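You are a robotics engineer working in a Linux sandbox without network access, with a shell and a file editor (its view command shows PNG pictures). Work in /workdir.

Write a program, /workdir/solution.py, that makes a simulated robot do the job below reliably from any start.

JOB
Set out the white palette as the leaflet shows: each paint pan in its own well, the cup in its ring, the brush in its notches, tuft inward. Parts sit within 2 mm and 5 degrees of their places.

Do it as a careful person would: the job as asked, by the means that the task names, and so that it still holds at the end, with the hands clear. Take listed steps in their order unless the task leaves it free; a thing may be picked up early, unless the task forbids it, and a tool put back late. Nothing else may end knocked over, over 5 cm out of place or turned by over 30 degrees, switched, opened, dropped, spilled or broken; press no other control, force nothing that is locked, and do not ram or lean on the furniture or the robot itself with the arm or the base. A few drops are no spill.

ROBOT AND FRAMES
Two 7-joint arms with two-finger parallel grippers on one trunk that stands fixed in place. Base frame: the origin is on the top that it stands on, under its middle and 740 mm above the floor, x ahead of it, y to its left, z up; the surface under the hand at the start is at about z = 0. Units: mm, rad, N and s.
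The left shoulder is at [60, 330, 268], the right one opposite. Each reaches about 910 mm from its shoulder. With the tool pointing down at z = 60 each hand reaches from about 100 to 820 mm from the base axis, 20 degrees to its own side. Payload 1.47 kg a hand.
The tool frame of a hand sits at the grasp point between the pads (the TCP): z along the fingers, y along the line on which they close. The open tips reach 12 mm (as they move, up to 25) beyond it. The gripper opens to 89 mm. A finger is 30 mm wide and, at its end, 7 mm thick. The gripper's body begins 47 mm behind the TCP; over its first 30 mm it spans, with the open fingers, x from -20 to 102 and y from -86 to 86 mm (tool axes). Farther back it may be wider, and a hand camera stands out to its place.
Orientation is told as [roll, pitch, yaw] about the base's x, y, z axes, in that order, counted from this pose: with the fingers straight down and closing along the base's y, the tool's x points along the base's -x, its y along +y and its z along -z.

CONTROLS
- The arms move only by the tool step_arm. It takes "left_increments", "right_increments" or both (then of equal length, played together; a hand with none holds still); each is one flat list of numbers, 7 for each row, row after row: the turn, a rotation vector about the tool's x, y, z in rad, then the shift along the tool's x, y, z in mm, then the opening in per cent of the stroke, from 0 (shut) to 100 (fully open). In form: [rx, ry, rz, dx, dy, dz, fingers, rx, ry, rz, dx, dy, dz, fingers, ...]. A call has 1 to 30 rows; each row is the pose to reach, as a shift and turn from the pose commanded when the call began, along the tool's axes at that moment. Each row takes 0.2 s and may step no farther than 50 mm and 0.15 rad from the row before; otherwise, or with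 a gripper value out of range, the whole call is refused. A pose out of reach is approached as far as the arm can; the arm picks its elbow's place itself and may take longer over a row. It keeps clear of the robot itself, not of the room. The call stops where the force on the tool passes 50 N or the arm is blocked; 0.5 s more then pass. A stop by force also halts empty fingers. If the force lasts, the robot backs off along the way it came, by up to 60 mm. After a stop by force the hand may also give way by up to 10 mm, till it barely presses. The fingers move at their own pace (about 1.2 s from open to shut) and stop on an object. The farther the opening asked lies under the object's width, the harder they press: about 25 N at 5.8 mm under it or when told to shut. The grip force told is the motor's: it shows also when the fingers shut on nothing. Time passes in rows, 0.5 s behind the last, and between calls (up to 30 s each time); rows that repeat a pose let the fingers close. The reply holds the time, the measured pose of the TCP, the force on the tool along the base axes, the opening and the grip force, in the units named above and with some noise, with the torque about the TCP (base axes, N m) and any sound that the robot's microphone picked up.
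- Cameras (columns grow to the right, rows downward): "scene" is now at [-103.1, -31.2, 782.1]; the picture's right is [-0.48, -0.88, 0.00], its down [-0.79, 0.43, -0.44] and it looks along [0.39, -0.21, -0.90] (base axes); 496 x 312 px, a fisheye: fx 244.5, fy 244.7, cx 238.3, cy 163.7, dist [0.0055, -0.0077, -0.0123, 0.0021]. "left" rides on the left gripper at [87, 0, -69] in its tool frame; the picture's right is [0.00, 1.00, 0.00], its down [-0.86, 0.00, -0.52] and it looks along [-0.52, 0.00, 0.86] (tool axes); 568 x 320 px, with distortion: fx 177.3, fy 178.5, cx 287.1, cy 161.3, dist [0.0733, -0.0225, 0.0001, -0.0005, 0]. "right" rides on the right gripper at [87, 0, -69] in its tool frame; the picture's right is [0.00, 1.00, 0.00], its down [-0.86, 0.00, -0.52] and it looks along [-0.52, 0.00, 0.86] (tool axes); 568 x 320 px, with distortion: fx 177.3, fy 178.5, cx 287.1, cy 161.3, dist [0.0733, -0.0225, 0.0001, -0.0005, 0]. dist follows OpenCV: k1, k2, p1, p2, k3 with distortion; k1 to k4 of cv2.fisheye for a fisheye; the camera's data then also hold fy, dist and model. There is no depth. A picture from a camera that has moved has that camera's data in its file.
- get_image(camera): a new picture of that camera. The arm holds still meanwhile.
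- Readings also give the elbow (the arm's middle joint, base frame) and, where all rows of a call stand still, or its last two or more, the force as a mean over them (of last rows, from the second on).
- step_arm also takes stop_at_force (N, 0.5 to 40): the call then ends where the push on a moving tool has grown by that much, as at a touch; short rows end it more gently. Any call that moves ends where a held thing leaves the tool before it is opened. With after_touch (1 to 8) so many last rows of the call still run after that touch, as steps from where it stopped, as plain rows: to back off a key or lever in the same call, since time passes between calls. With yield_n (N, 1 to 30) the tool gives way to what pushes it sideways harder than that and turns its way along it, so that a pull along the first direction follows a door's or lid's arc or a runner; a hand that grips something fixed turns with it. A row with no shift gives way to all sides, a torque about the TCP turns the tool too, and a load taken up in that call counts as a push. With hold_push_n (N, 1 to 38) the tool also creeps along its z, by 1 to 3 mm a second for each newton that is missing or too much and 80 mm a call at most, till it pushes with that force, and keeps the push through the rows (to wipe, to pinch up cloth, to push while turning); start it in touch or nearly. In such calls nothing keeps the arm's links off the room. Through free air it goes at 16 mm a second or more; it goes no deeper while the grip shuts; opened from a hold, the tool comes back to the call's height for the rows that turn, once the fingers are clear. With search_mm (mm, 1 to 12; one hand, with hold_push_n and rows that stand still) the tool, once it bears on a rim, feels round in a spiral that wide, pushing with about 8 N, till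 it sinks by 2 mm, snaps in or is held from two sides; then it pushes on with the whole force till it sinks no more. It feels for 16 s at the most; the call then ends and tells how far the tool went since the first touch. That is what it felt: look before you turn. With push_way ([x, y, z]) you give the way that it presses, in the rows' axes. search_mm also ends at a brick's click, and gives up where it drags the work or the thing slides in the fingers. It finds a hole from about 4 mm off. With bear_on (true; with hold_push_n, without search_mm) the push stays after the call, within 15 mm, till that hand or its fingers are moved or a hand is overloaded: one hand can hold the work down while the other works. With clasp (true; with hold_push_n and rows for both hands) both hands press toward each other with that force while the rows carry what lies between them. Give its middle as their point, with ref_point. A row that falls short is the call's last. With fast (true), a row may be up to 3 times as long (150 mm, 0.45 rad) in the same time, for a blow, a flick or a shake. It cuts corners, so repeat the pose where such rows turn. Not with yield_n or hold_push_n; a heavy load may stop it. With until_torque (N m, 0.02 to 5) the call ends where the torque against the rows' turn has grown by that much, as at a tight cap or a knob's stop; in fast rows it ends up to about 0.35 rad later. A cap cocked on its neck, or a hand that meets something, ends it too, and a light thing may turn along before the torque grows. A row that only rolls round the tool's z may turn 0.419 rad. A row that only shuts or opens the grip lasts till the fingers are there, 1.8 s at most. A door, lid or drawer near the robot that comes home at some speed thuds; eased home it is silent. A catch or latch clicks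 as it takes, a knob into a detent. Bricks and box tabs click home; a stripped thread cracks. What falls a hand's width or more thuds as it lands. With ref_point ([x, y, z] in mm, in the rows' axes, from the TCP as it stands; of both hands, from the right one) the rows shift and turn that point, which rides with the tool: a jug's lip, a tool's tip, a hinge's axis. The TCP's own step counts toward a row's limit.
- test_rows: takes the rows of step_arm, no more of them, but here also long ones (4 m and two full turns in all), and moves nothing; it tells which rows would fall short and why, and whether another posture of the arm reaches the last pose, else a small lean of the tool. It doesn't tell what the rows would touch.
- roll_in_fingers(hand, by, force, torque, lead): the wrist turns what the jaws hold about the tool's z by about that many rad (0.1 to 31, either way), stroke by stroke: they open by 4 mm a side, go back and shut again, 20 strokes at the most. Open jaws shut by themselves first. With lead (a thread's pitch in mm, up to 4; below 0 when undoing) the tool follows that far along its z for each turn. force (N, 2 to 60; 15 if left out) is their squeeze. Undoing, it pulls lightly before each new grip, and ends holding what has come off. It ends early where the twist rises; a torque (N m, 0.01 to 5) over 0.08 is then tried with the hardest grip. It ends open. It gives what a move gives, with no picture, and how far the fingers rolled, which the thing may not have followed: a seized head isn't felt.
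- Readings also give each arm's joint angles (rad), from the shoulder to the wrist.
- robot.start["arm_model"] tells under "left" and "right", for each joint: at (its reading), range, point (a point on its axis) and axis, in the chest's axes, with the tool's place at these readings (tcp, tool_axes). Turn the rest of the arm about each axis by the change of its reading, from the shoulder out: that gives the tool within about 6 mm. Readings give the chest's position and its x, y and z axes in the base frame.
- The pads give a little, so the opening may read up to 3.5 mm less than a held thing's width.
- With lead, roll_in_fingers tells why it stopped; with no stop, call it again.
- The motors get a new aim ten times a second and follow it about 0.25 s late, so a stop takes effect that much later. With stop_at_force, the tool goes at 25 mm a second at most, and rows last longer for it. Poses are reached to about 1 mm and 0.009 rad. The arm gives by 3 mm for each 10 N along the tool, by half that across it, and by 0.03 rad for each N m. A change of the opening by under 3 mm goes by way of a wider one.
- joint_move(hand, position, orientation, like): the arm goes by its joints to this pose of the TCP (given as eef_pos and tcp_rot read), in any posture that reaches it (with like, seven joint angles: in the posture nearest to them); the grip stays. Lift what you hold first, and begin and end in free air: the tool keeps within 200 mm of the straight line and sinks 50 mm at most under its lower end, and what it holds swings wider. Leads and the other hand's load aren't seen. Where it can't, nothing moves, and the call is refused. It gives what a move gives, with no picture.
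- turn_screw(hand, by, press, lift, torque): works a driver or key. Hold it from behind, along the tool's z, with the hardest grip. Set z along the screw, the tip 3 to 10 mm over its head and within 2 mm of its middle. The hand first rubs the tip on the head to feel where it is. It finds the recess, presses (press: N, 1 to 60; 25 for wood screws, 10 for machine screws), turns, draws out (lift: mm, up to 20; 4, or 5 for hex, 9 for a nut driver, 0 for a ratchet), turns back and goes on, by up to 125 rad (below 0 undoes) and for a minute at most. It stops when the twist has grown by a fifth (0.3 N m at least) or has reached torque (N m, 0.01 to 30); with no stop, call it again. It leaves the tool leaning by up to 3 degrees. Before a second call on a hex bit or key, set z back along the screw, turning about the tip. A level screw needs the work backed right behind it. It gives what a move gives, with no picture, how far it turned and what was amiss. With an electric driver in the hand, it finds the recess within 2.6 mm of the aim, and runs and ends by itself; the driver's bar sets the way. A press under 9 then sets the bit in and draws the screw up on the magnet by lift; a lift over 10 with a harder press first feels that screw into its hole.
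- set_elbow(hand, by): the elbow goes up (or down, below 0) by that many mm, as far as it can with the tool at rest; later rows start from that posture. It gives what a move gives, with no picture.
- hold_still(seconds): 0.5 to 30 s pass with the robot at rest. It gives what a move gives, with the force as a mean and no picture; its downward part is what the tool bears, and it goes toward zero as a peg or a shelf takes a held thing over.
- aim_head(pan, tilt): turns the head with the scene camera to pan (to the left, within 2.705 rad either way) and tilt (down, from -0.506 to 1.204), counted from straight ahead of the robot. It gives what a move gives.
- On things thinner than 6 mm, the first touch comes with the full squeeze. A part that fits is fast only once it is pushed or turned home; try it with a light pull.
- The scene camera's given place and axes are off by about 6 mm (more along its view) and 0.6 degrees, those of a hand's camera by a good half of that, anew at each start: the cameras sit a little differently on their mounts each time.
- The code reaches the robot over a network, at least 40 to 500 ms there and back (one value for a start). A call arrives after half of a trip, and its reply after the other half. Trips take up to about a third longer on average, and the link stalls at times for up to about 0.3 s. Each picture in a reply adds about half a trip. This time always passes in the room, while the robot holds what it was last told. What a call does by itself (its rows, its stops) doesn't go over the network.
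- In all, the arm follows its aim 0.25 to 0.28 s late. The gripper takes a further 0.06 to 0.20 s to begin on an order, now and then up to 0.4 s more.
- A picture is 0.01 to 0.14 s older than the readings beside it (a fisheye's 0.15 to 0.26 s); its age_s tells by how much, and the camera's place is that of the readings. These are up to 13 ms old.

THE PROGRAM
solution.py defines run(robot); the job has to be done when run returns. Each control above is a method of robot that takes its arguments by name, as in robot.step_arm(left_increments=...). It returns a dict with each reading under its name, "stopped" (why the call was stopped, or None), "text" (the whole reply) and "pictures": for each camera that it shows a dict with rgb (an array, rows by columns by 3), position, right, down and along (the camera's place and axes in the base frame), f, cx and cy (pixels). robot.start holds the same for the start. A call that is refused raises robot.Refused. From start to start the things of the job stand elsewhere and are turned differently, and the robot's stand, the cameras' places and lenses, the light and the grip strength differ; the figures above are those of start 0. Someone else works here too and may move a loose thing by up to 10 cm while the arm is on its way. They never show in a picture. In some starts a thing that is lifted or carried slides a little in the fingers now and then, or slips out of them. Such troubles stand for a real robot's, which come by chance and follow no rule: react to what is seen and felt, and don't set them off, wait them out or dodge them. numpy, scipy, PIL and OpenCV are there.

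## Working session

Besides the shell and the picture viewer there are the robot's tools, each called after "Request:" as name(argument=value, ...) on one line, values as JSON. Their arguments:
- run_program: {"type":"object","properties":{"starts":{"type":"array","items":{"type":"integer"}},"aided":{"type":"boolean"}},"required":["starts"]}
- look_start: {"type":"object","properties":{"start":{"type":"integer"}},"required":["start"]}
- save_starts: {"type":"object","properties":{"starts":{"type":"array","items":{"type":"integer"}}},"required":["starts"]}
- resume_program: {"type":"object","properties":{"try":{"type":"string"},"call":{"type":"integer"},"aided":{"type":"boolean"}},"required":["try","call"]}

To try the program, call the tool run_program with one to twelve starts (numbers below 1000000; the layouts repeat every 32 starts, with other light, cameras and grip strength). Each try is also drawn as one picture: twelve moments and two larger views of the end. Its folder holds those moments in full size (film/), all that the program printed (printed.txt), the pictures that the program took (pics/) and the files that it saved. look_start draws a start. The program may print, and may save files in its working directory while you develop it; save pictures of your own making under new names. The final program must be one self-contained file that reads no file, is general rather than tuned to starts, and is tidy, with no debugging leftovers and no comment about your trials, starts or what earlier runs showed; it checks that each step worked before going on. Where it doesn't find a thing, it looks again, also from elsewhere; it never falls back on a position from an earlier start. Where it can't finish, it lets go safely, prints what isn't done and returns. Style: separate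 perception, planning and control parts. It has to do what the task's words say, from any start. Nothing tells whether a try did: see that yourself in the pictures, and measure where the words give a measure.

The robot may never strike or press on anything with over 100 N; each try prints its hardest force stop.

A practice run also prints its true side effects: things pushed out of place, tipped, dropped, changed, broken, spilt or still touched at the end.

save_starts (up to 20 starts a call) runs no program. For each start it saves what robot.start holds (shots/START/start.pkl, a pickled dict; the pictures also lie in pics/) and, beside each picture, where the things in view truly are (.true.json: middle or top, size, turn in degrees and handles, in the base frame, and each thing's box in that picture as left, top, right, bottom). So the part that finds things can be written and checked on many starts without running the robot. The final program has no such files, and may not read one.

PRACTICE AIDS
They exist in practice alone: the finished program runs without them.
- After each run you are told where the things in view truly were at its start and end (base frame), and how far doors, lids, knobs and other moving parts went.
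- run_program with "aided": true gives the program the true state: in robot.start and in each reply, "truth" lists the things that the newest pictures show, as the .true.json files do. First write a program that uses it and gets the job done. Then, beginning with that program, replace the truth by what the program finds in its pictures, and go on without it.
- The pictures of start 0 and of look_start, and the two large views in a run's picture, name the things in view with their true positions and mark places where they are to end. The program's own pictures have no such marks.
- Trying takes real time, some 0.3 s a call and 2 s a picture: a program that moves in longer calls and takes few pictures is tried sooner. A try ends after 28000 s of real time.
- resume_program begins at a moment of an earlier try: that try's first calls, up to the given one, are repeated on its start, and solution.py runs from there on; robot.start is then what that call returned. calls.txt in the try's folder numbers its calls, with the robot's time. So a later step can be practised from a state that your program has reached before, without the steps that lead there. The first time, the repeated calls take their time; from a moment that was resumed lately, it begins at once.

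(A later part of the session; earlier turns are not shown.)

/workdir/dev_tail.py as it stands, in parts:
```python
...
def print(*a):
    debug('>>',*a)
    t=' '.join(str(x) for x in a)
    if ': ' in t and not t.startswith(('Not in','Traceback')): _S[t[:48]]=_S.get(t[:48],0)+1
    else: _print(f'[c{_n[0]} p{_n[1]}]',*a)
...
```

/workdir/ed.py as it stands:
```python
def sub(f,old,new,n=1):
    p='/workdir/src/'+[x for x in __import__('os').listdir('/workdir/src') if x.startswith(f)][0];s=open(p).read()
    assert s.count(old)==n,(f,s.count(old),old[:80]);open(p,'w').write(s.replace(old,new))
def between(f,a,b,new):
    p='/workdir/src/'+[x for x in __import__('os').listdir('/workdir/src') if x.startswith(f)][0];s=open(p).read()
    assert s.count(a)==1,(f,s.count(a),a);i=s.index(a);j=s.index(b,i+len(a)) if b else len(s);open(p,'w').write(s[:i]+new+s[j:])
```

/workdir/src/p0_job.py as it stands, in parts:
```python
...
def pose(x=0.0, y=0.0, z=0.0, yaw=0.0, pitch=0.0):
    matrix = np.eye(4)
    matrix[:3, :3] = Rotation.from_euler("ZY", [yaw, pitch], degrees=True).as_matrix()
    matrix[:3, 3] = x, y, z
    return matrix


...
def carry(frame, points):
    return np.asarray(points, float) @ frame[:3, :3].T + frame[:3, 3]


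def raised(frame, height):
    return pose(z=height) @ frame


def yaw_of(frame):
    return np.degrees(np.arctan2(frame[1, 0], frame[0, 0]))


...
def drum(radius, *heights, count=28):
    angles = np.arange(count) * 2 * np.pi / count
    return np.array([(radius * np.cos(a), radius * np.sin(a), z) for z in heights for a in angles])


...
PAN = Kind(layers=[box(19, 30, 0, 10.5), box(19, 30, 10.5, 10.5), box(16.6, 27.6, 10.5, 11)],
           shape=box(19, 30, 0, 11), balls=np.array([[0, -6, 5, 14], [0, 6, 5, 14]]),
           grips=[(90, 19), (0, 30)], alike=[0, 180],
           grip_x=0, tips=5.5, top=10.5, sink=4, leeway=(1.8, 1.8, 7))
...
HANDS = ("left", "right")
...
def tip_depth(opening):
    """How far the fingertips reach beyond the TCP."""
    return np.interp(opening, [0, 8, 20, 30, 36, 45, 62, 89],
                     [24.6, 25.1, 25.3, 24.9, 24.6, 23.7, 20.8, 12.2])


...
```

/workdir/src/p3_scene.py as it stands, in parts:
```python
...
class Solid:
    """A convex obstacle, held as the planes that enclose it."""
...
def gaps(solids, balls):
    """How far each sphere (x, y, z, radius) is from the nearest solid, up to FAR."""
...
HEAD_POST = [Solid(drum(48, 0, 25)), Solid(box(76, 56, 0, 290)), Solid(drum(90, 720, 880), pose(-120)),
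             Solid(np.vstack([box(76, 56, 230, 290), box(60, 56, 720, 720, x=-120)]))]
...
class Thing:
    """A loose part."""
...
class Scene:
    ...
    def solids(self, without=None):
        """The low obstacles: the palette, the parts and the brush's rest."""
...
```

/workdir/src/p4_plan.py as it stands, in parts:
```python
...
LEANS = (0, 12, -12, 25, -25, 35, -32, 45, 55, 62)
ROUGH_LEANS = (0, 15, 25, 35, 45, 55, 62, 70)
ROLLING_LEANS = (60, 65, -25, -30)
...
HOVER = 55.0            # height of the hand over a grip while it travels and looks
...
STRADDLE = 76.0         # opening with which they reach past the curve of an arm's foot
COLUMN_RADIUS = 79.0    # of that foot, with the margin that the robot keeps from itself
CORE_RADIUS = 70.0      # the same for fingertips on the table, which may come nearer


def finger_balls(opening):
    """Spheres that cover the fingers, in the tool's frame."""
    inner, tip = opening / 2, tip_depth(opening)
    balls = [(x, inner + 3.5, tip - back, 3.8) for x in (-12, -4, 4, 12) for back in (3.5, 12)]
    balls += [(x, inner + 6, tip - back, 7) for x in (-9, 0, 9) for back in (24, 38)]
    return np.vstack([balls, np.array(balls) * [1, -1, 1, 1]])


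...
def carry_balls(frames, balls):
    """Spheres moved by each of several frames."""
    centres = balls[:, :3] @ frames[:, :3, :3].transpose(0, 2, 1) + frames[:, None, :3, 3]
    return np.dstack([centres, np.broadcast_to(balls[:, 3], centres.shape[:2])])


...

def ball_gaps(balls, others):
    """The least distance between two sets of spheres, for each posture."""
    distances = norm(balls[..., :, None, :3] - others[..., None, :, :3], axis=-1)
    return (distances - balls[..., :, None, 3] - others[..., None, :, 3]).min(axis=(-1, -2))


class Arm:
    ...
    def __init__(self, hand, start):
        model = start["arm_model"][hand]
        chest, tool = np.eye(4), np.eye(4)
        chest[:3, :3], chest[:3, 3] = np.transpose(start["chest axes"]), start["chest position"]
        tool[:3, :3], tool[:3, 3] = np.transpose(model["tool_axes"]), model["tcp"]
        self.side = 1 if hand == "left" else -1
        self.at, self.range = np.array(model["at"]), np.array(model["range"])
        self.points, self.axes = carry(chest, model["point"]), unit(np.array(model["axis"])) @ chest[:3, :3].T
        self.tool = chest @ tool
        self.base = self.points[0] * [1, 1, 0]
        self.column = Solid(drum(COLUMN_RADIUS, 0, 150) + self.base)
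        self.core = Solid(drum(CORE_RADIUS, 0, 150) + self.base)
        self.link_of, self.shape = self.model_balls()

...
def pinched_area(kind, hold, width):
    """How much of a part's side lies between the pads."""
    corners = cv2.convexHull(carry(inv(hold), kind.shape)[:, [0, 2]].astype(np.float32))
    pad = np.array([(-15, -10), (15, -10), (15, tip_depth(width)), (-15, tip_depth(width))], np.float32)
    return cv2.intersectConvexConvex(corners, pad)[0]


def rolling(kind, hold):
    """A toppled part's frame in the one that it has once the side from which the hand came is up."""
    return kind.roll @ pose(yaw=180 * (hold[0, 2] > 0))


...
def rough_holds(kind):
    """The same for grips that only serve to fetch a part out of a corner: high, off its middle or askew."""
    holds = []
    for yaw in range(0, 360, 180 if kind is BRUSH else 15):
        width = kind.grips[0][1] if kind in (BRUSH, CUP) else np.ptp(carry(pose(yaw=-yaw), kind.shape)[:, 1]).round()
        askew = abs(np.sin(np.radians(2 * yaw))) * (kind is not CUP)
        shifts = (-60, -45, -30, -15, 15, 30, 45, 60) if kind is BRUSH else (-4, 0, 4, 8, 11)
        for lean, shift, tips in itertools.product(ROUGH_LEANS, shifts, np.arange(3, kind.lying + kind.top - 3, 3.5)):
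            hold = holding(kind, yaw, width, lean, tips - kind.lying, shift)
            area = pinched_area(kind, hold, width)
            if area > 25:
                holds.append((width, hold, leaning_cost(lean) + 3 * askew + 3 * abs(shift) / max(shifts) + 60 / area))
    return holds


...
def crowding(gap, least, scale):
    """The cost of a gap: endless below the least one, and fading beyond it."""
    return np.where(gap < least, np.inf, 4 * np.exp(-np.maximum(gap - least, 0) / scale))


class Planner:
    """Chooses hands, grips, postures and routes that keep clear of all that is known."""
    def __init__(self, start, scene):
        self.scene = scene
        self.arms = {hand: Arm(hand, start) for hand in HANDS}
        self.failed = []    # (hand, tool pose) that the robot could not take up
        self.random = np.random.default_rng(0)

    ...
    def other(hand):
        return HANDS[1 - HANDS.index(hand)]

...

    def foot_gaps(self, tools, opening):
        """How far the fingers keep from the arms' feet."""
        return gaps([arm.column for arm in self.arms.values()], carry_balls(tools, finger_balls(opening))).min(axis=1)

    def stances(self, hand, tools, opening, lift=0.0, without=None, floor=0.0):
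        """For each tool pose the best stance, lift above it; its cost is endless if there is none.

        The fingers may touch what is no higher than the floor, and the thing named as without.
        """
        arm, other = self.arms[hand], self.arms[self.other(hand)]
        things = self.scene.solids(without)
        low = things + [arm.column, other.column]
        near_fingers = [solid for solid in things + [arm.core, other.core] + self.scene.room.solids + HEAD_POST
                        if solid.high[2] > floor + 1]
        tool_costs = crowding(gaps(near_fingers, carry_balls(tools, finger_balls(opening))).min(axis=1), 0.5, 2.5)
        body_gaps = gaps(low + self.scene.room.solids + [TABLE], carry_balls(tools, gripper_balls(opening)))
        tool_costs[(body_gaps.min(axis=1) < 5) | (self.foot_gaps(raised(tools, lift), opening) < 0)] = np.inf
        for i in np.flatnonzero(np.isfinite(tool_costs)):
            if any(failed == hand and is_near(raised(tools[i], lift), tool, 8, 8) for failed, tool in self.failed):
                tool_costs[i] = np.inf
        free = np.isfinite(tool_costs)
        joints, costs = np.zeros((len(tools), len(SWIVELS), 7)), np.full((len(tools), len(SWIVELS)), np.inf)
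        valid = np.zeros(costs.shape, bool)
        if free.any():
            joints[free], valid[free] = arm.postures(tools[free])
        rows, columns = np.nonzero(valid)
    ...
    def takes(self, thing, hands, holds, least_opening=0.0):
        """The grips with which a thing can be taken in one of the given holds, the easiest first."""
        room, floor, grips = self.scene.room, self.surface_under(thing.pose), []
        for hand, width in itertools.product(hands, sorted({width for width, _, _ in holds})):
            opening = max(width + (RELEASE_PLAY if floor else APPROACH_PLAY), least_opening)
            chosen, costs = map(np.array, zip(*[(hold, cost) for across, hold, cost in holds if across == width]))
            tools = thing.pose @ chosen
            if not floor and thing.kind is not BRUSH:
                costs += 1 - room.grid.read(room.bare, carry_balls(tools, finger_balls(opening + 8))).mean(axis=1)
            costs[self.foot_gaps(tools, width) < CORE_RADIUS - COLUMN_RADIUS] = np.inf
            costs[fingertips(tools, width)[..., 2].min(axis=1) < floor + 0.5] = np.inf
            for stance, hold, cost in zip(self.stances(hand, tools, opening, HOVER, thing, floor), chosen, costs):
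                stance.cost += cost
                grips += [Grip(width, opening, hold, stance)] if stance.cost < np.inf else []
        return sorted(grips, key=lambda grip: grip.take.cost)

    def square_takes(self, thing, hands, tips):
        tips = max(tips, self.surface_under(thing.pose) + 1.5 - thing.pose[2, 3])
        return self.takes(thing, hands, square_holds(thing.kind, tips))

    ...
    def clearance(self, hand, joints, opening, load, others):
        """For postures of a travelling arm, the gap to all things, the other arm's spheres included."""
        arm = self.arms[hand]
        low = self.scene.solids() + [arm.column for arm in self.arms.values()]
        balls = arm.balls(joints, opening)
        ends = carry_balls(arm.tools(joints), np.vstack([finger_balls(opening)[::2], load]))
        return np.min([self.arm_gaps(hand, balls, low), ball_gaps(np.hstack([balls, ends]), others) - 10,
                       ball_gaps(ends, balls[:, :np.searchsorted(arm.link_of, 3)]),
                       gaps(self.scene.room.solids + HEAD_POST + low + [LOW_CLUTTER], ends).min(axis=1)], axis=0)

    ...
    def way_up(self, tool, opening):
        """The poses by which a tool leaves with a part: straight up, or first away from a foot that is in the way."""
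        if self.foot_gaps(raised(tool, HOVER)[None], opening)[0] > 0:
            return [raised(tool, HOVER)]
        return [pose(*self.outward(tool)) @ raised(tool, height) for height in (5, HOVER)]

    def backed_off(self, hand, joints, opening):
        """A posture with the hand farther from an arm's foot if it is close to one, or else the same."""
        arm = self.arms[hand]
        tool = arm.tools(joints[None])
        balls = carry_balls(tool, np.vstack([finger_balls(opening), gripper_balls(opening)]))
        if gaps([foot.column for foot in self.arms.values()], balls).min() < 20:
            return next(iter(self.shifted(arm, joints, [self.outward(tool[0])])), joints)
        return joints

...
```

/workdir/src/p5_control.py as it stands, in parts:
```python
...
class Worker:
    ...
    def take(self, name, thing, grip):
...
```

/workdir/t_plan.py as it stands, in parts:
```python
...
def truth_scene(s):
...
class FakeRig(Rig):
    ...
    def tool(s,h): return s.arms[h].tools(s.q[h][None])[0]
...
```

```bash
cd /workdir; cat t58.py; echo ------; cat expbase.py; echo -----; cat exp10.py; echo -----; cat t_plan.py; echo ----; cat build.sh; cat rep.py; cat lib.py; cat dev_tail.py
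```

```text
from lib import *
import re
D=[]
B={'left':np.array([60,330,0.]),'right':np.array([60,-330,0.])}
for hand,az,lean,off,h,t,q,fr in pickle.load(open('scan1.pkl','rb')):
    m=re.search(r'row (\d+): ([^;]*); short by ([\d.]+)',t)
    if m and int(m[1])>1 and 'body' in m[2] and lean>=45:
        k=int(m[1]);r=130-4*(k-2)+float(m[3]);D.append((hand,'left',44,az,lean,h,pose(*B['left'],az)@pose(r,0,0,off)@holding(PAN,0,30,lean,h)))
for hand,foot,op,az,lean,h,k,why,T in pickle.load(open('runs/038_start33/scan.pkl','rb')):
    if k>1 and 'body' in why: D.append((hand,foot,op,az,lean,h,T))
last=None
for hand,foot,op,az,lean,h,T in D:
    fb=carry_balls(T[None],finger_balls(op))[0]-[*B[foot],0];gb=carry_balls(T[None],gripper_balls(op))[0]-[*B[foot],0]
    r=norm(fb[:,:2],axis=1)-fb[:,3]
    if (hand,foot,op,az,lean)!=last or h in(4,5): print();print(hand[0],foot[0],op,az,lean,end=' : ')
    last=(hand,foot,op,az,lean)
    side=[fb[:,1]*np.cos(np.radians(az))-fb[:,0]*np.sin(np.radians(az))>0];side.append(~side[0])
    if h in (4,5,40,50,70,80,90,95):
        o=[]
        for s in side:
            i=np.flatnonzero(s)[r[s].argmin()];o.append(f"{r[i]:.0f}@{np.degrees(np.arctan2(fb[i,1],fb[i,0])):.0f}")
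        print(f"z{fb[r.argmin(),2]:.0f}",'/'.join(o),f"b{(norm(gb[:,:2],axis=1)-gb[:,3]).min():.0f}",end=' | ')
------
LIMIT=3000
def restore(robot,run,n):
    d=pickle.load(open(f'/workdir/shots/{int(run.split("start")[1])%32}/start.pkl','rb'))
    r=Rec(robot);r.start={**d,**{k:v for k,v in robot.start.items() if k!='pictures'}};w=_W[0]=Worker(r)
    L=[]
    with open(f'/workdir/runs/{run}/views.pkl','rb') as f:
        while len(L)<=n: L.append(pickle.load(f))
    sc=w.scene
    for l in L:
        h=l['cam']
        if h=='scene': sc.room.add(View(l['pic']));continue
        w.rig.lenses[h][:]=l['lens'];w.rig.readings=l['last'];sc.room.add(View(l['pic'],l['lens'],w.rig.tool(h),l['last'][h+'_gripper_width']))
    w.rig.readings=r.start;sc.seated=set(l['seated'])
    sc.things=[Thing(dict(zip(['pan','cup','brush','up','side','end','cside','cup_up'],[PAN,CUP,BRUSH]+TOPPLED_PANS+[CUP_ON_SIDE,CUP_UPTURNED]))[k],p,0,t) for k,p,t in l['things']];sc.rest=next((t.pose for t in sc.things if t.kind is BRUSH),None)
    for t in sc.things: sc.room.flat|=sc.room.grid.footprint(t.body,10)
    sc.move_palette(l['palette']);w.calibrated=list(HANDS)
    for h in HANDS: w.rig.fingers[h]=w.rig.opening(h)
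    return w
def tr(w,name):
    w.rig.view('right');w.rig.view('left');w.rig.view('scene')
    t=next((t for t in _T[0] if name in t['name']),None);return t and (t['centre'],t['yaw'],t['tilt'])
def job(w,name):
    ok=w.persist(name,functools.partial(w.set_out,name),10);_print(name,ok,'call',_n[0],'p',_n[1],tr(w,name if name!='brush' else 'colour brush'),_S);_S.clear()
def drop(w,name,at,height,way=(40,0,0),yaw=None):
    sc=w.scene;P=w.planner;rig=w.rig;kind=KINDS[name]
    if name in sc.seated:
        sc.seated.remove(name);sc.things.append(Thing(kind,sc.place(name),0,[np.zeros(3)]))
    for _ in range(3):
        th=w.locate(name);goal=sc.palette@at;goal[2,3]=height
        g=P.complete(P.square_takes(th,HANDS,kind.tips if kind is not BRUSH else -3),th,raised(goal,-HOVER) if height>HOVER+15 else goal)
        try: w.take(name,th,g);break
        except Setback as e: _print('retry',e)
    h=g.take.hand;w.travel(g.put);rig.loads[h]=None;rig.fingers[h]=g.width+16
    rig.glide(h,pose(*way)@rig.tool(h),max(norm(way),1)/3,1);rig.last_known[name]=rig.tool(h);rig.call('hold_still',seconds=1.5)
    _print('dropped',name,'call',_n[0],'p',_n[1],tr(w,name if name!='brush' else 'colour brush'))
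-----
import re
def scan(w,hand,frames,op):
    rig=w.rig;T=rig.tool(hand);rows=[]
    for f in frames:
        c=inv(T)@f;rows+=[*Rotation.from_matrix(c[:3,:3]).as_rotvec(),*c[:3,3],100*op/STROKE]
    return rig.robot.r.test_rows(**{hand+'_increments':[float(x) for x in rows]})['text']
def run(robot):
    w=restore(robot,'036_start33',30);rig=w.rig;P=w.planner;out=[]
    for hand,foot,op,az,lean in [('right','left',44,0,62),('right','left',44,-45,62),('right','left',4,-45,62),('right','left',76,-45,62),('right','left',44,-90,62),('right','left',44,-29,-10),('right','left',44,-29,-20),('right','left',44,-60,-15),('left','left',44,-29,-20),('left','left',44,45,62),('left','left',44,45,-20),('left','left',44,90,-15),('left','right',44,29,-15),('left','right',44,45,62)]:
        base=P.arms[foot].base
        rig.set_fingers(hand,op)
        at=lambda r,h: pose(*base,az)@pose(r,0,0,180*(lean<0))@holding(PAN,0,min(op,30),lean,h)
        st=next((s for s in P.stances(hand,np.array([at(r,80) for r in (150,170,190)]),op) if s.cost<np.inf),None)
        if not st: _print(hand,az,lean,'no stance');continue
        try: w.travel(st)
        except Setback as e: _print(hand,az,lean,e);continue
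        line=[]
        for h in (4,20,50,70,80,95):
            fr=[at(150,h)]+[at(r,h) for r in range(130,49,-4)]
            t=scan(w,hand,fr,op);m=re.search(r'row (\d+): ([^;]*); short by ([\d.]+)',t)
            if not m: line.append('ok');continue
            k=int(m[1]);r=(150 if k==1 else 130-4*(k-2))+float(m[3]);T=at(r,h)[None]
            out.append((hand,foot,op,az,lean,h,k,m[2],T[0]))
            f=lambda B:(abs(B[:,:2]-base[:2]).max(axis=1)-B[:,3]).min()
            line.append(f"{r:.0f}/f{f(carry_balls(T,finger_balls(op))[0]):.0f}/b{f(carry_balls(T,gripper_balls(op))[0]):.0f}{'' if 'body' in m[2] else m[2][-5:]}")
        _print(hand[0],foot[0],op,az,lean,' '.join(line))
    pickle.dump(out,open('scan.pkl','wb'))
-----
from lib import *
def tname(n): return n.split()[0] if 'pan' in n else 'cup' if 'cup' in n else 'brush' if n=='watercolour brush' else None
def truth_scene(s):
    d,V,th=startviews(s);sc=Scene()
    for v in V.values(): sc.room.add(v)
    t=th['watercolour palette'];r=sc.room
    x,y=r.grid.xy[...,0],r.grid.xy[...,1]
    r.bare|=(x<345)&(x>-30)&(y<r.left)
    sc.move_palette(pose(*t['centre'][:2],0,t['yaw']));N={}
    for n,t in th.items():
        k=tname(n)
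        if k: N[k]=Thing(KINDS[k],pose(*t['centre'][:2],15 if k=='brush' else 0,0 if k=='cup' else t['yaw']+(90 if k=='brush' else 0)));sc.things.append(N[k])
    sc.rest=N["brush"].pose if "brush" in N else None
    return d,sc,N
class FakeRig(Rig):
    def __init__(s,d):
        s.q={h:np.array(d[h+'_joint angles']) for h in HANDS};s.loads=dict.fromkeys(HANDS);s.w=dict.fromkeys(HANDS,89.);s.n=0
    def joints(s,h): return s.q[h]
    def opening(s,h): return s.w[h]
    def tool(s,h): return s.arms[h].tools(s.q[h][None])[0]
    def swing(s,h,t,q): s.q[h]=q;s.n+=1;return True
    def glide(s,h,t): s.q[h]=s.arms[h].refine(t[None],s.q[h][None])[0][0];s.n+=100;return True
if __name__=='__main__':
  for s in map(int,sys.argv[1:]):
    d,sc,N=truth_scene(s);P=Planner(d,sc);t0=time.time();o=[]
    W=Worker.__new__(Worker);W.rig=FakeRig(d);W.rig.arms=P.arms;W.scene=sc;W.planner=P
    for h in HANDS: W.rig.q[h]=min(P.rests(h),key=lambda r:r.cost).joints
    hands=[h for h in HANDS if len(P.viewpoints(h,carry(sc.palette,[0,0,16]),(185,260),(90,62)))>=6]
    for n in PLACES:
        if n not in N: continue
        P.failed.clear()
        for k in range(4):
            g=P.grip(N[n],sc.place(n),hands);rel=''
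            if g is None: g=P.relay(N[n],sc.place(n),hands);rel='RELAY'
            if g is None: o.append(f'{n} NONE {N[n].pose[:2,3].round()}');break
            h=g.take.hand;W.rig.w[h]=g.width+14
            if g.cost>4 or rel: o.append(f'{n} {rel} {N[n].pose[:2,3].round()} {h[0]} w{g.width:.0f} l{tilt_of(g.take.tool@TOOL_DOWN):.0f} c{g.take.cost:.1f}+{g.put.cost:.1f}')
            try:
                st='take';W.travel(g.take);sc.things.remove(N[n]);W.rig.loads[h]=Load(n,N[n],g.width,inv(g.hold));W.rig.w[h]=g.width;st='put';W.travel(g.put);break
            except Setback as e:
                o.append(f'{n} {st} {h[0]} {e}')
                if st=='put': break
            finally: W.rig.loads[h]=None
        if N[n] in sc.things: sc.things.remove(N[n])
        sc.seated.add(n)
    print(s,[h[0] for h in hands],len(N),round(time.time()-t0),'s',W.rig.n,*o,sep=' | ')
----
#!/bin/bash
cd /workdir
if [ "$1" = final ]; then cat src/p*.py | grep -v '^ *debug(' > solution.py; else cat src/p*.py dev_tail.py > solution.py; fi
python -m py_compile solution.py && wc -l solution.py
import sys,re,glob,pickle,numpy as np
for run in sys.argv[1:]:
  for d in sorted(glob.glob(f'/workdir/runs/{run}')):
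    print('==',d.split('/')[-1]);out=[];cur=''
    for l in open(d+'/debug.txt'):
        l=re.sub(r'array|np\.float64','',l.rstrip());t=l.split('] ',1)[-1] if l.startswith('[c') else l;c=l.split(']')[0][1:]
        if t.startswith('TAKE'):
            m=re.match(r'TAKE (\w+) \[(.*?)\] (\S+) (\w+) w (\S+) lean (\d+) cost (\S+) (\S+) things (\d+)',t);out.append(cur);cur=f"{c} {m[1]} {[round(float(x)) for x in m[2].split()]} {m[4][0]} w{float(m[5]):.0f} l{m[6]}"
        elif t.startswith('seat '): cur+=' |'+('' if '(0, 0)' in t else t[t.index('('):])
        elif t.startswith(('lower','pressed')): v=re.search(r'\[(.*?)\]',t)[1].split();cur+=(' ' if t[0]=='l' else '>')+','.join(v)
        elif t.startswith(('press ','POSTURE')): pass
        elif t.startswith('fit '):
            m=re.match(r'fit (\w+) (\d) (None|\(\(\[(.*?)\]\), \(\[(.*?)\]\), (\S+), (\w+))',t)
            cur+=f" {'FIT' if m[2]=='1' else m[1][:3]}"+(f"({','.join(m[4].split())}{'' if m[7]=='True' else ' UNCONV '+t[-50:]})" if m[4] else ' None')
        elif t.startswith('survey ['): print(c,t[:t.index('{')],t[t.rindex('}')+1:])
        else: out.append(cur);cur=c+' '+t[:130]
    print('\n'.join(x for x in out+[cur] if x))
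import glob,os
_d=os.path.dirname(os.path.abspath(__file__))
exec(compile(''.join(open(f).read() for f in sorted(glob.glob(_d+'/src/p*.py'))),'sol','exec'))
import pickle,json,time,sys
np.set_printoptions(precision=2,suppress=True,linewidth=170)
def tool_of(r,h):
    T=np.eye(4);T[:3,:3]=Rotation.from_euler('xyz',r[h+'_tcp_rot']).as_matrix();T[:3,3]=r[h+'_eef_pos'];return T@TOOL_DOWN
def logview(l,lens=None):
    h=l['cam'];return View(l['pic'],lens,tool_of(l['last'],h),l['last'][h+'_gripper_width'])
def startviews(s):
    d=pickle.load(open(f'{_d}/shots/{s}/start.pkl','rb'));th={}
    for f in glob.glob(f'{_d}/shots/{s}/pics/*.true.json'):
        for t in json.load(open(f))['things']: th[t['name']]=t
    return d,{c:View(d['pictures'][c],None,*((tool_of(d,c),d[c+'_gripper_width']) if c!='scene' else ())) for c in d['pictures']},th
def sheet(ims,cols,out='v/a.png'):
    ims=list(ims)
    while len(ims)%cols: ims.append(ims[0]*0)
    cv2.imwrite(out,np.vstack([np.hstack(ims[i:i+cols]) for i in range(0,len(ims),cols)]))
def bgr(v,s=1): return cv2.resize(np.ascontiguousarray(v.picture['rgb'][...,::-1]),None,fx=s,fy=s,interpolation=cv2.INTER_CUBIC)
def draw(im,v,bodies,s=1,col=(0,255,255)):
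    for b in bodies:
        uv=np.clip((v.project(b)+.5)*s-.5,-3000,3000);cv2.polylines(im,[cv2.convexHull(np.int32(uv*16))],True,col,1,cv2.LINE_AA,4)
def load_views(run):
    L=[]
    with open(f'{_d}/runs/{run}/views.pkl','rb') as f:
        while True:
            try: L.append(pickle.load(f))
            except EOFError: break
    for l in L:
        h=l['cam']
        l['v']=View(l['pic']) if h=='scene' else View(l['pic'],l['lens'].copy(),tool_of(l['last'],h),l['last'][h+'_gripper_width'],l['load'])
    return L
def crop(v,pt,bodies=(),half=45,s=4,gain=1.):
    im=np.clip(bgr(v,s)*gain,0,255).astype(np.uint8)
    draw(im,v,bodies,s)
    c=np.int32(v.project(np.array(pt,float))*s);im=cv2.copyMakeBorder(im,*[half*s]*4,cv2.BORDER_CONSTANT)
    c=np.clip(c,0,[im.shape[1]-2*half*s,im.shape[0]-2*half*s])
    return im[c[1]:c[1]+2*half*s,c[0]:c[0]+2*half*s].copy()
def label(im,t): cv2.putText(im,str(t),(3,14),0,.45,(0,0,255),1,cv2.LINE_AA);return im
def debug(*a): pass
def scene_of(l):
    sc=Scene();sc.room.bare[:170,:]=True;sc.room.rebuild();sc.palette=l["palette"];sc.seated=set(l['seated'])
    sc.things=[Thing(dict(zip(['pan','cup','brush','up','side','end','cside','cup_up'],[PAN,CUP,BRUSH]+TOPPLED_PANS+[CUP_ON_SIDE,CUP_UPTURNED]))[k],p,0,t) for k,p,t in l['things']];sc.rest=next((t.pose for t in sc.things if t.kind is BRUSH),None);return sc
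def recalibrate(L,verbose=True):
    first=next(i for i,l in enumerate(L) if l['things']);out={}
    for h in HANDS:
        ls=[l for l in L[:first] if l['cam']==h and l['palette'] is not None][-5:]
        if len(ls)<4: continue
        lens=[l for l in L[:first+12] if l['cam']==h][-1]['lens'].copy()
        for l in ls: l['v'].lens=lens
        sc=Scene();f=fit_palette([l['v'] for l in ls],L[first]['palette'],sc,(8,6,4,3,2,1.5),True)
        if verbose: print(h,f.holds,f.pose[:2,3],round(yaw_of(f.pose),2),f.lens*[1,1,1,1e3,1e3,1e3,100,1,1])
        for l in L:
            if l['cam']==h: l['v'].lens=f.lens
    return first
def truth(l,name):
    return next((t for t in l.get('truth') or [] if name in t['name']),None)
def replay(run,n):
    """Scene, planner and readings as they were at view n of a run."""
    L=load_views(run);l=L[n];sc=scene_of(l);sc.room=Room()
    for m in L[:n+1]:
        if m is L[0] or m['cam']=='scene' or True: sc.room.add(m['v'])
    sc.move_palette(l['palette'])
    for t in sc.things: sc.room.flat|=sc.room.grid.footprint(t.body,10)
    sc.room.rebuild()
    d=pickle.load(open(f'{_d}/shots/{int(run.split("start")[1])%32}/start.pkl','rb'))
    return L,sc,Planner(d,sc)


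import pickle, time, traceback
np.set_printoptions(precision=1, suppress=True, linewidth=200)
_n=[0,0]
_T=[None];LIMIT=1400
def debug(*a):
    open('debug.txt','a').write(f'[c{_n[0]} p{_n[1]}] '+' '.join(str(x) for x in a)+'\n')
_print=print;_S={}
def print(*a):
    debug('>>',*a)
    t=' '.join(str(x) for x in a)
    if ': ' in t and not t.startswith(('Not in','Traceback')): _S[t[:48]]=_S.get(t[:48],0)+1
    else: _print(f'[c{_n[0]} p{_n[1]}]',*a)
class Rec:
    def __init__(s,r): s.r=r;s.start=r.start;s.Refused=r.Refused
    def __getattr__(s,name):
        def f(**kw):
            _n[0]+=1
            try: rep=getattr(s.r,name)(**kw)
            except s.Refused as e:
                debug('REFUSED',name,str(e)[:30],np.array(kw.get('position',0)),np.round(kw.get('like',0),2).tolist());raise
            if name=='get_image': _T[0]=rep.get('truth')
            if name=='test_rows':
                if 'every row' not in rep['text'] and LIMIT<9000: debug('TEST',rep['text'][:300])
            elif name!='get_image':
                h=kw.get('hand') or ('left' if 'left_increments' in kw else 'right')
                dq=abs(np.array(kw['like'])-rep[h+'_joint angles']).max() if 'like' in kw else 0
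                snd=[l for l in rep['text'].split('\n') if 'sound' in l.lower() or 'heard' in l.lower()]
                open('moves.txt','a').write(f"[c{_n[0]} p{_n[1]}] t{rep['clock']} {name} {h} {rep[h+'_eef_pos']} w{rep[h+'_gripper_width']} F{rep[h+'_ft_force']} q{rep[h+'_joint angles']} dq{dq:.2f} {rep['stopped'] or ''} {snd or ''}\n")
                if dq>.3: debug('POSTURE',h,round(dq,2))
                if snd: debug('SOUND',snd)
                if _n[0]>LIMIT: raise RuntimeError('limit')
                if rep['stopped'] and kw.get('stop_at_force')!=3: debug('STOP',name,h,rep[h+'_eef_pos'],rep['stopped'][:120])
            return rep
        return f
_view=Rig.view
def _logged(self,camera,picture=None):
    v=_view(self,camera,picture);w=_W[0]
    pickle.dump(dict(cam=camera,pic=v.picture,last={k:x for k,x in self.readings.items() if k not in('pictures','arm_model')},lens=v.lens.copy(),load=v.load,held=self.loads.get(camera) and self.loads[camera].pose,
        palette=w.scene.palette,seated=set(w.scene.seated),things=[(['pan','cup','brush','up','side','end','cside','cup_up'][([PAN,CUP,BRUSH]+TOPPLED_PANS+[CUP_ON_SIDE,CUP_UPTURNED]).index(t.kind)],t.pose,t.tones[:]) for t in w.scene.things],call=_n[0],truth=_T[0]),open('views.pkl','ab'))
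    _n[1]+=1;return v
Rig.view=_logged
_W=[None]
_take=Worker.take
def _t(self,name,thing,grip):
    debug('TAKE',name,thing.pose[:3,3],round(yaw_of(thing.pose)),grip.take.hand,'w',grip.width,'lean',round(tilt_of(grip.take.tool@TOOL_DOWN)),'cost',round(grip.take.cost,1),round(grip.put.cost,1),'things',len(self.scene.things))
    return _take(self,name,thing,grip)
Worker.take=_t
def run(robot):
    t0=time.process_time();_W[0]=Worker(Rec(robot))
    try: _W[0].work()
    except Exception: print(traceback.format_exc()[-700:])
    sc=_W[0].scene;_print('; '.join(k+(f' x{n}' if n>1 else '') for k,n in _S.items()))
    if sc.palette is not None: print('palette',sc.palette[:2,3],round(yaw_of(sc.palette),1),'cpu',round(time.process_time()-t0),'clock',_W[0].rig.readings['clock'])
```

```bash
cd /workdir; python t58.py; echo; cat src/p3_scene.py | sed -n 1,140p
```

```text
l l 44 -29 62 : z30 82@-12/82@-46 b107 | z65 85@-12/85@-46 b110 | z115 74@-10/74@-48 b98 | 
l l 44 -29 62 : z30 81@-14/97@-45 b112 | z65 84@-15/100@-44 b115 | z115 79@-14/95@-45 b111 | 
l l 44 -29 62 : z30 99@-14/78@-43 b111 | z65 100@-14/80@-43 b113 | z115 88@-12/68@-45 b100 | 
l l 44 -29 45 : z27 78@-15/95@-46 b77 | z62 85@-16/102@-45 b84 | z112 72@-14/89@-47 b71 | 
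r l 44 -29 45 : z27 79@-11/79@-47 b69 | z62 84@-12/84@-46 b74 | 
r l 44 -29 62 : z30 84@-12/84@-46 b109 | z65 85@-12/85@-46 b110 | z115 74@-10/74@-48 b98 | 
r l 44 -29 62 : z30 81@-14/97@-45 b112 | z65 84@-15/100@-44 b115 | z115 73@-13/89@-46 b104 | 
r l 44 -29 62 : z30 99@-14/78@-43 b111 | z65 100@-14/80@-43 b113 | z115 88@-12/68@-45 b100 | 
r l 44 -29 45 : z27 78@-15/95@-46 b77 | z62 86@-16/103@-45 b85 | z112 73@-14/90@-47 b72 | 
r l 44 -70 45 : z27 72@-50/72@-90 b61 | z62 77@-52/77@-88 b67 | z112 67@-49/67@-91 b56 | 
r l 44 -45 62 : z29 80@-27/80@-63 b104 | z75 83@-28/83@-62 b108 | z95 80@-27/80@-63 b104 | z105 75@-26/75@-64 b99 | z120 72@-25/72@-65 b96 | 
r l 4 -45 62 : z29 76@-41/76@-49 b105 | z75 81@-41/81@-49 b110 | z95 77@-41/77@-49 b106 | z105 72@-41/72@-49 b101 | z120 70@-41/70@-49 b99 | 
r l 76 -45 62 : z33 86@-17/85@-73 b97 | z79 86@-17/85@-73 b97 | z99 81@-16/81@-74 b92 | z109 76@-14/76@-76 b86 | z124 74@-13/74@-77 b84 | 
r l 44 -29 -10 : z13 95@-14/95@-44 b91 | z59 94@-14/94@-44 b90 | 
r l 44 -29 -20 : z17 79@-11/79@-47 b94 | z63 84@-12/84@-46 b100 | z83 84@-12/84@-46 b100 | z93 83@-12/83@-46 b99 | 
l l 44 -29 -20 : z17 78@-11/78@-47 b93 | z63 84@-12/84@-46 b100 | z83 84@-12/84@-46 b100 | z93 83@-12/83@-46 b99 | z108 73@-10/73@-48 b88 | 
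l l 44 45 62 : z29 80@63/80@27 b104 | z75 83@62/83@28 b108 | z95 79@63/79@27 b103 | z105 74@64/74@26 b98 | z120 75@64/75@26 b99 | 
l l 44 45 -20 : z17 79@63/79@27 b94 | z63 82@62/83@28 b98 | z83 82@62/83@28 b98 | z93 82@62/82@28 b97 | z108 75@64/75@26 b90 | 
l l 44 90 -15 : z15 88@106/88@74 b94 | z61 80@108/80@72 b86 | z81 85@107/85@73 b91 | z91 84@107/84@73 b90 | z106 81@107/81@72 b87 | 
l r 44 29 -15 : z15 86@45/86@12 b92 | z61 85@46/85@12 b91 | 
l r 44 45 62 : z29 80@63/80@27 b104 | z75 83@62/83@28 b108 | z95 79@63/79@27 b103 | z105 73@64/73@26 b97 | z120 71@65/71@25 b95 | 
# ---- The room and what lies in it ----------------------------------------------------

FAR = 80.0
DIRECTIONS = np.array([pose(yaw=yaw, pitch=-rise)[:3, 0] for rise in (-25, 0, 20, 45, 70)
                       for yaw in np.arange(0, 360, 22.5)] + [[0, 0, 1], [0, 0, -1]])


class Solid:
    """A convex obstacle, held as the planes that enclose it."""

    def __init__(self, corners, frame=np.eye(4)):
        corners = carry(frame, corners)
        self.normals = DIRECTIONS @ frame[:3, :3].T
        self.offsets = (corners @ self.normals.T).max(axis=0)
        self.low, self.high = corners.min(axis=0), corners.max(axis=0)


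def gaps(solids, balls):
    """How far each sphere (x, y, z, radius) is from the nearest solid, up to FAR."""
    centres, radii = balls.reshape(-1, 4)[:, :3], balls.reshape(-1, 4)[:, 3]
    lows, highs = centres.T - radii - FAR, centres.T + radii + FAR
    result = np.full(len(radii), FAR)
    for solid in solids:
        near = np.flatnonzero((lows < solid.high[:, None]).all(axis=0) & (highs > solid.low[:, None]).all(axis=0))
        outside = (centres[near] @ solid.normals.T - solid.offsets).max(axis=1)
        result[near] = np.minimum(result[near], outside - radii[near])
    return result.reshape(balls.shape[:-1])


TABLE = Solid(box(4000, 4000, -50, 0))
LOW_CLUTTER = Solid(box(4000, 4000, -50, 20))
HEAD_POST = [Solid(drum(48, 0, 25)), Solid(box(76, 56, 0, 290)), Solid(drum(90, 720, 880), pose(-120)),
             Solid(np.vstack([box(76, 56, 230, 290), box(60, 56, 720, 720, x=-120)]))]
LEAFLET_HEIGHT, LEAFLET_LEAN, LEAFLETS_BEYOND = 272.0, 96.0, 300.0


class Room:
    """The walls and the standing leaflets, judged by where the bare table has been seen."""

    def __init__(self):
        self.grid = Grid((-200, -1000), (950, 1400), 5)
        self.bare = np.zeros(self.grid.shape, bool)
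        self.flat = np.zeros(self.grid.shape, bool)
        self.tall = self.back = self.left = self.solids = None

    def add(self, view):
        points = self.grid.at(0)
        table = cv2.morphologyEx(view.table.astype(np.uint8), cv2.MORPH_CLOSE, np.ones((2, 2)))
        table = cv2.erode(table, cv2.getStructuringElement(cv2.MORPH_ELLIPSE, (7, 7)))
        self.bare |= (view.sample(table, points) > 0.99) & (unit(view.origin - points)[..., 2] > 0.45)
        self.rebuild()

    def rebuild(self):
        x, y = self.grid.xy[:, 0, 0], self.grid.xy[0, :, 1]
        table = ndimage.binary_opening(self.bare, np.ones((4, 4)))
        self.back, self.left = x[table.any(axis=1)].max() - 5, y[table.any(axis=0)].max() - 5
        unknown = ndimage.binary_opening(~(self.bare | self.flat), np.ones((15, 15)))
        self.tall = unknown & (x > LEAFLETS_BEYOND)[:, None]
        self.solids = [Solid(box(200, 4000, -50, 2000, x=self.back + 100)),
                       Solid(box(4000, 200, -50, 2000, y=self.left + 100))]
        fronts = x[self.tall.argmax(axis=0)].reshape(-1, 6).min(axis=1) - 5
        feet = ndimage.minimum_filter1d(np.where(y[::6] < self.left - 30, fronts, self.back), 3)
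        for side, front, foot in zip(y[::6], fronts, feet):
            if side < self.left - 30 and front < self.back - 60:
                ridge = max(front, foot + LEAFLET_LEAN)
                step = LEAFLET_HEIGHT * np.clip((front - foot) / LEAFLET_LEAN, 0, 1)
                section = [(front, 0), (front, step), (ridge, LEAFLET_HEIGHT),
                           (self.back, LEAFLET_HEIGHT), (self.back, 0)]
                self.solids.append(Solid([(a, side + b, z) for a, z in section for b in (-4, 29)]))

    def is_open(self, frame):
        """Whether a place lies on the table and clear of the leaflets."""
        inside = frame[0, 3] < self.back and frame[1, 3] < self.left
        return inside and not self.grid.read(self.tall, carry(frame, drum(20, 0))).all()


SAME_THING = 18.0   # sightings that lie nearer together show one part


@dataclass(eq=False)
class Thing:
    """A loose part."""
    kind: Kind
    pose: np.ndarray
    seen_from: float = np.inf                       # range of the view that gave the pose
    tones: list = field(default_factory=list)       # of a pan's paint, one for each sighting

    @property
    def body(self):
        return self.kind.body(self.pose)

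    @property
    def tone(self):
        return np.median(self.tones, axis=0)


class Scene:
    """All that is known of the room, the palette and the parts."""

    def __init__(self):
        self.room = Room()
        self.palette = self.rest = None
        self.things = []
        self.seated = set()

    def place(self, name):
        return self.palette @ PLACES[name]

    def is_over_palette(self, frame):
        if self.palette is None:
            return False
        offset = (inv(self.palette) @ frame)[:2, 3]
        return all(abs(offset) < np.array([PLATE_LENGTH, PLATE_WIDTH]) / 2)

    def is_brush_on_palette(self, thing):
        """Whether a thing is the brush, lying or leaning on the palette, where it was measured from several sides."""
        return thing.kind is BRUSH and (self.is_over_palette(thing.pose) or tilt_of(thing.pose) > 3)

    def is_on_rest(self, thing):
        is_raised = thing.kind is BRUSH and thing.pose[2, 3] > 10 and not self.is_brush_on_palette(thing)
        return is_raised and (self.rest is None or apart(self.rest, thing.pose) < 50)

    def move(self, thing, frame):
        thing.pose = frame
        if self.is_on_rest(thing):
            self.rest = frame

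    def bodies(self, kind, frame):
        """The known bodies that may hide a part of this kind that is seen at a pose."""
        bodies = [thing.body for thing in self.things
                  if thing.kind is not kind or apart(thing.pose, frame) > SAME_THING]
        bodies += [KINDS[name].body(self.place(name)) for name in self.seated if kind is not BRUSH]
        return bodies + ([] if kind is BRUSH or self.rest is None else [carry(self.rest, REST_BODY)])

    def solids(self, without=None):
        """The low obstacles: the palette, the parts and the brush's rest."""
        solids = [Solid(thing.kind.shape, thing.pose) for thing in self.things if thing is not without]
        if self.rest is not None and not (without and self.is_on_rest(without)):
            solids.append(Solid(REST_BODY, self.rest))
        if self.palette is not None:
```

```bash
cd /workdir; rm -rf src_bak6; cp -r src src_bak6; cat > e12.py <<'EOF'
from ed import *
sub('p4','''ROUGH_LEANS = (0, 15, 25, 35, 45, 55, 62, 70)''','''ROUGH_LEANS = (-28, -20, -12, 0, 15, 25, 35, 45, 55, 62, 70)''')
sub('p4','''COLUMN_RADIUS = 79.0    # of that foot, with the margin that the robot keeps from itself
CORE_RADIUS = 70.0      # the same for fingertips on the table, which may come nearer
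''','''FOOT = drum(70, 0, 150)
FOOT_ZONE = np.vstack([drum(87, 0, 100), drum(76, 150)])    # the robot refuses to move its fingers into it
''')
sub('p4','''        self.column = Solid(drum(COLUMN_RADIUS, 0, 150) + self.base)
        self.core = Solid(drum(CORE_RADIUS, 0, 150) + self.base)
''','')
sub('p4','''        self.failed = []    # (hand''','''        self.feet = [Solid(FOOT + arm.base) for arm in self.arms.values()]
        self.foot_zones = [Solid(FOOT_ZONE + arm.base) for arm in self.arms.values()]
        self.failed = []    # (hand''')
sub('p4','''    def foot_gaps(self, tools, opening):
        """How far the fingers keep from the arms' feet."""
        return gaps([arm.column for arm in self.arms.values()], carry_balls(tools, finger_balls(opening))).min(axis=1)

''','')
sub('p4','''def ball_gaps(balls, others):''','''def finger_gaps(solids, tools, opening):
    """How far the fingers keep from some solids, for each of several tool poses."""
    return gaps(solids, carry_balls(tools, finger_balls(opening))).min(axis=1)


def ball_gaps(balls, others):''')
sub('p4','''        low = things + [arm.column, other.column]
        near_fingers = [solid for solid in things + [arm.core, other.core] + self.scene.room.solids + HEAD_POST
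                        if solid.high[2] > floor + 1]
        tool_costs = crowding(gaps(near_fingers, carry_balls(tools, finger_balls(opening))).min(axis=1), 0.5, 2.5)
''','''        low = things + self.feet
        near_fingers = [solid for solid in things + self.foot_zones + self.scene.room.solids + HEAD_POST
                        if solid.high[2] > floor + 1]
        tool_costs = crowding(finger_gaps(near_fingers, tools, opening), 0.5, 2.5)
''')
sub('p4','''        tool_costs[(body_gaps.min(axis=1) < 5) | (self.foot_gaps(raised(tools, lift), opening) < 0)] = np.inf
''','''        tool_costs[body_gaps.min(axis=1) < 5] = np.inf
''')
sub('p4','''costs[self.foot_gaps(tools, width) < CORE_RADIUS - COLUMN_RADIUS] = np.inf''','''costs[finger_gaps(self.feet, tools, width) < 0] = np.inf''')
sub('p4','''        low = self.scene.solids() + [arm.column for arm in self.arms.values()]
''','''        low = self.scene.solids() + self.foot_zones
''')
sub('p4','''if self.foot_gaps(raised(tool, HOVER)[None], opening)[0] > 0:''','''if finger_gaps(self.foot_zones, tool[None], opening)[0] > 0:''')
sub('p4','''if gaps([foot.column for foot in self.arms.values()], balls).min() < 20:''','''if gaps(self.foot_zones, balls).min() < 20:''')
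sub('p4','''def rolling(kind, hold):''','''def pinches_corners(kind, hold, width):
    """Whether the pads meet the corners of a part that lies askew; a pad's edge would squeeze it out."""
    x, y, z = carry(inv(hold), kind.shape).T
    between = (abs(x) < 13) & (z < tip_depth(width) - 2)
    return all((between & (side * y > width / 2 - 0.6)).any() for side in (-1, 1))


def rolling(kind, hold):''')
sub('p4','''(-4, 0, 4, 8, 11)''','''(-4, 0, 4, 8, 11, 14)''')
sub('p4','''            if area > 25:''','''            if area > 25 and (askew < 0.1 or pinches_corners(kind, hold, width)):''')
EOF
python e12.py; grep -n "column\|\.core\|foot_gaps" src/*.py
cat > t59.py <<'EOF'
from t_plan import *
from multiprocessing import Pool
def f(a):
    az,r=a
    d,sc,N=truth_scene(1);sc.things=[];sc.rest=None;P=Planner(d,sc);o=[];t0=time.time()
    for yaw in range(0,180,20):
        th=Thing(PAN,pose(60,330,0,az)@pose(r,0,0,yaw));sc.things=[th]
        for k,g in enumerate([lambda:P.square_takes(th,HANDS,5.5),lambda:P.takes(th,HANDS,rough_holds(PAN)),lambda:P.takes(th,HANDS,rough_holds(PAN),STRADDLE)]):
            G=g()
            if G: break
        if not G: o.append('NONE        ');continue
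        g=G[0];lean=np.degrees(np.arcsin(-g.hold[2,0]))
        o.append(f"{'QRS'[k]}{g.take.hand[0]}{g.width:.0f}/{-lean:3.0f}a{pinched_area(PAN,g.hold,g.width):3.0f}")
    return f'{az:4d} {r:3d} '+' '.join(o)+f' {time.time()-t0:.0f}s'
if __name__=='__main__':
    print(len(rough_holds(PAN)))
    with Pool(4) as p:
        for l in p.imap(f,[(az,r) for az in (-70,-29,20) for r in (78,84,91,100,112)]): print(l)
EOF
nproc; OMP_NUM_THREADS=1 python t59.py
```

```text
src/p1_see.py:140:    """A level grid of points over the table: rows along x, columns along y."""
src/p1_see.py:194:        rows, columns = np.nonzero(view.cover(bodies, band) & usable)
src/p1_see.py:197:        spread = cv2.GaussianBlur(np.dstack([image * outside[..., None], outside]), (0, 0), 3)[rows, columns]
src/p1_see.py:198:        self.seen = image[rows, columns]
src/p1_see.py:201:        self.pixels = view.straighten(np.c_[columns, rows].astype(float)) if self.size else None
src/p3_scene.py:381:            distances = np.array([[column[name] for column in seen] for name in names])
src/p4_plan.py:112:        """How far wrist and gripper keep from the arm's column and upper part."""
src/p4_plan.py:311:        rows, columns = np.nonzero(valid)
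src/p4_plan.py:313:            below = joints[rows, columns]
src/p4_plan.py:319:            costs[rows, columns] = (crowding(gap, 5, 12) + crowding(arm.slack(below), 0, 0.08)
src/p4_plan.py:322:            joints[rows, columns] = above
2
956
 -70  78 Sr30/ 62a 40 NONE         NONE         NONE         Sl19/ 70a 53 Sr19/ 62a 36 NONE         NONE         NONE         9s
 -70  84 Sr30/ 62a 65 NONE         NONE         NONE         Sl19/ 70a 72 Sr19/ 62a 57 NONE         NONE         NONE         10s
 -70  91 Rr30/ 62a 40 Sr34/-12a115 Sr35/ 70a108 Sr31/-12a171 Rl19/ 70a 53 Rr19/ 62a 36 Sr31/-12a171 Sr35/-12a125 Sr35/ 70a108 10s
 -70 100 Qr30/ 62a 46 Rr34/-12a115 Rr35/-12a113 Rr31/-12a171 Rr19/-12a107 Rr19/-12a107 Rr31/-12a171 Rr35/-12a125 Rr35/-12a113 6s
 -70 112 Qr30/-12a 80 Qr30/ 62a 46 Rr35/-12a168 Rr19/-12a130 Qr19/ 62a 46 Qr19/ 55a 41 Qr19/ 62a 46 Rr35/-12a171 Rr30/-12a101 7s
 -29  78 Sr30/ 70a 34 NONE         NONE         NONE         Sr19/ 70a 30 Sr19/ 70a 53 NONE         NONE         NONE         9s
 -29  84 Sr30/ 62a 65 NONE         NONE         NONE         Sr19/ 70a 72 Sr19/ 70a 72 NONE         NONE         NONE         9s
 -29  91 Rr30/ 70a 34 Sr34/-12a115 Sr35/-12a125 Sr31/-12a171 Rr19/ 70a 53 Rr19/ 70a 53 Sr31/-12a171 Sr35/-12a125 Sr35/ 70a108 9s
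 -29 100 Qr30/ 62a 46 Rr34/-12a115 Rr35/-12a149 Rr31/-12a171 Rr19/-12a107 Rr19/-12a107 Rr31/-12a171 Rr35/-12a113 Rr34/-12a115 7s
 -29 112 Qr30/-12a 80 Qr30/ 62a 46 Rr35/-12a160 Qr19/ 62a 46 Qr19/-12a 90 Qr19/-12a 90 Ql19/ 62a 46 Rr35/-12a168 Qr30/ 62a 46 4s
  20  78 Sl30/ 70a 34 NONE         NONE         NONE         Sl19/ 70a 53 Sl19/ 70a 53 NONE         NONE         NONE         9s
  20  84 Sl30/ 70a 85 NONE         NONE         NONE         Sl19/ 70a 72 Sl19/ 70a 72 NONE         NONE         NONE         9s
  20  91 Rl30/ 70a 34 Sl34/ 70a112 Sl35/ 70a108 Sl19/ 70a 30 Rl19/ 70a 53 Rl19/ 70a 53 Sl19/ 70a 30 Sl35/ 70a108 Sl35/ 70a108 8s
  20 100 Rl30/ 62a 65 Rl30/ 70a 34 Rl35/ 70a108 Rl19/ 62a 36 Rl19/ 62a 73 Rl19/ 70a 92 Rl19/ 70a 53 Rl35/ 70a108 Rl30/ 70a 34 5s
  20 112 Ql30/-32a 43 Rl30/ 70a 85 Rr19/-12a107 Ql19/ 62a 46 Ql19/ 62a 46 Ql19/ 62a 46 Rl19/ 70a106 Rr34/-12a115 Ql30/ 62a 46 3s
```

```bash
cd /workdir; cat > t60.py <<'EOF'
from t_plan import *
for s in range(16):
    d,sc,N=truth_scene(s);o=[]
    for n,t in N.items():
        for b in (np.array([60,330,0]),np.array([60,-330,0])):
            r=norm(t.pose[:2,3]-b[:2])
            if r<135:
                v=t.pose[:2,3]-b[:2];o.append(f"{n} r{r:.0f} near{norm((t.body-b)[:,:2],axis=1).min():.0f} {v.round()} rel{(yaw_of(t.pose)-np.degrees(np.arctan2(v[1],v[0])))%180:.0f}")
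    xs=np.array([t.pose[:2,3] for t in N.values()])
    print(s,len(N),xs.min(0).round(),xs.max(0).round(),o)
EOF
python t60.py; grep -n "STRADDLE" src/*.py
```

```text
0 13 [  86. -418.] [472. 295.] ['brown r134 near119 [ 92. -98.] rel33']
1 14 [ 120. -266.] [436. 382.] ['pink r91 near79 [ 80. -44.] rel17']
2 14 [115.  64.] [473. 858.] ['red r126 near116 [  55. -113.] rel175']
3 13 [ 168. -397.] [526. 325.] []
4 14 [  68. -364.] [502. 290.] ['yellow r101 near84 [ 91. -43.] rel38']
5 14 [  38. -291.] [410. 495.] ['red r109 near91 [87. 65.] rel120', 'cup r127 near107 [ -22. -125.] rel100']
6 14 [ 153. -335.] [467. 485.] []
7 14 [ 107. -241.] [402. 523.] []
8 14 [ 33. 153.] [417. 815.] ['green r122 near107 [121. -16.] rel93']
9 14 [ 108. -286.] [411. 448.] ['red r116 near100 [89. 74.] rel147']
10 11 [  38. -383.] [312. 290.] []
11 14 [104. 142.] [411. 787.] ['green r107 near94 [64. 86.] rel21']
12 13 [  92. -268.] [484. 520.] []
13 13 [ 170. -380.] [470. 349.] []
14 13 [ 120. -412.] [459. 301.] ['green r118 near103 [118.   4.] rel94']
15 14 [ 110. -264.] [502. 376.] ['brown r101 near90 [ 97. -29.] rel169']
src/p4_plan.py:14:STRADDLE = 76.0         # opening with which they reach past the curve of an arm's foot
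src/p4_plan.py:442:                 or self.takes(thing, HANDS, rough_holds(kind), STRADDLE))
```

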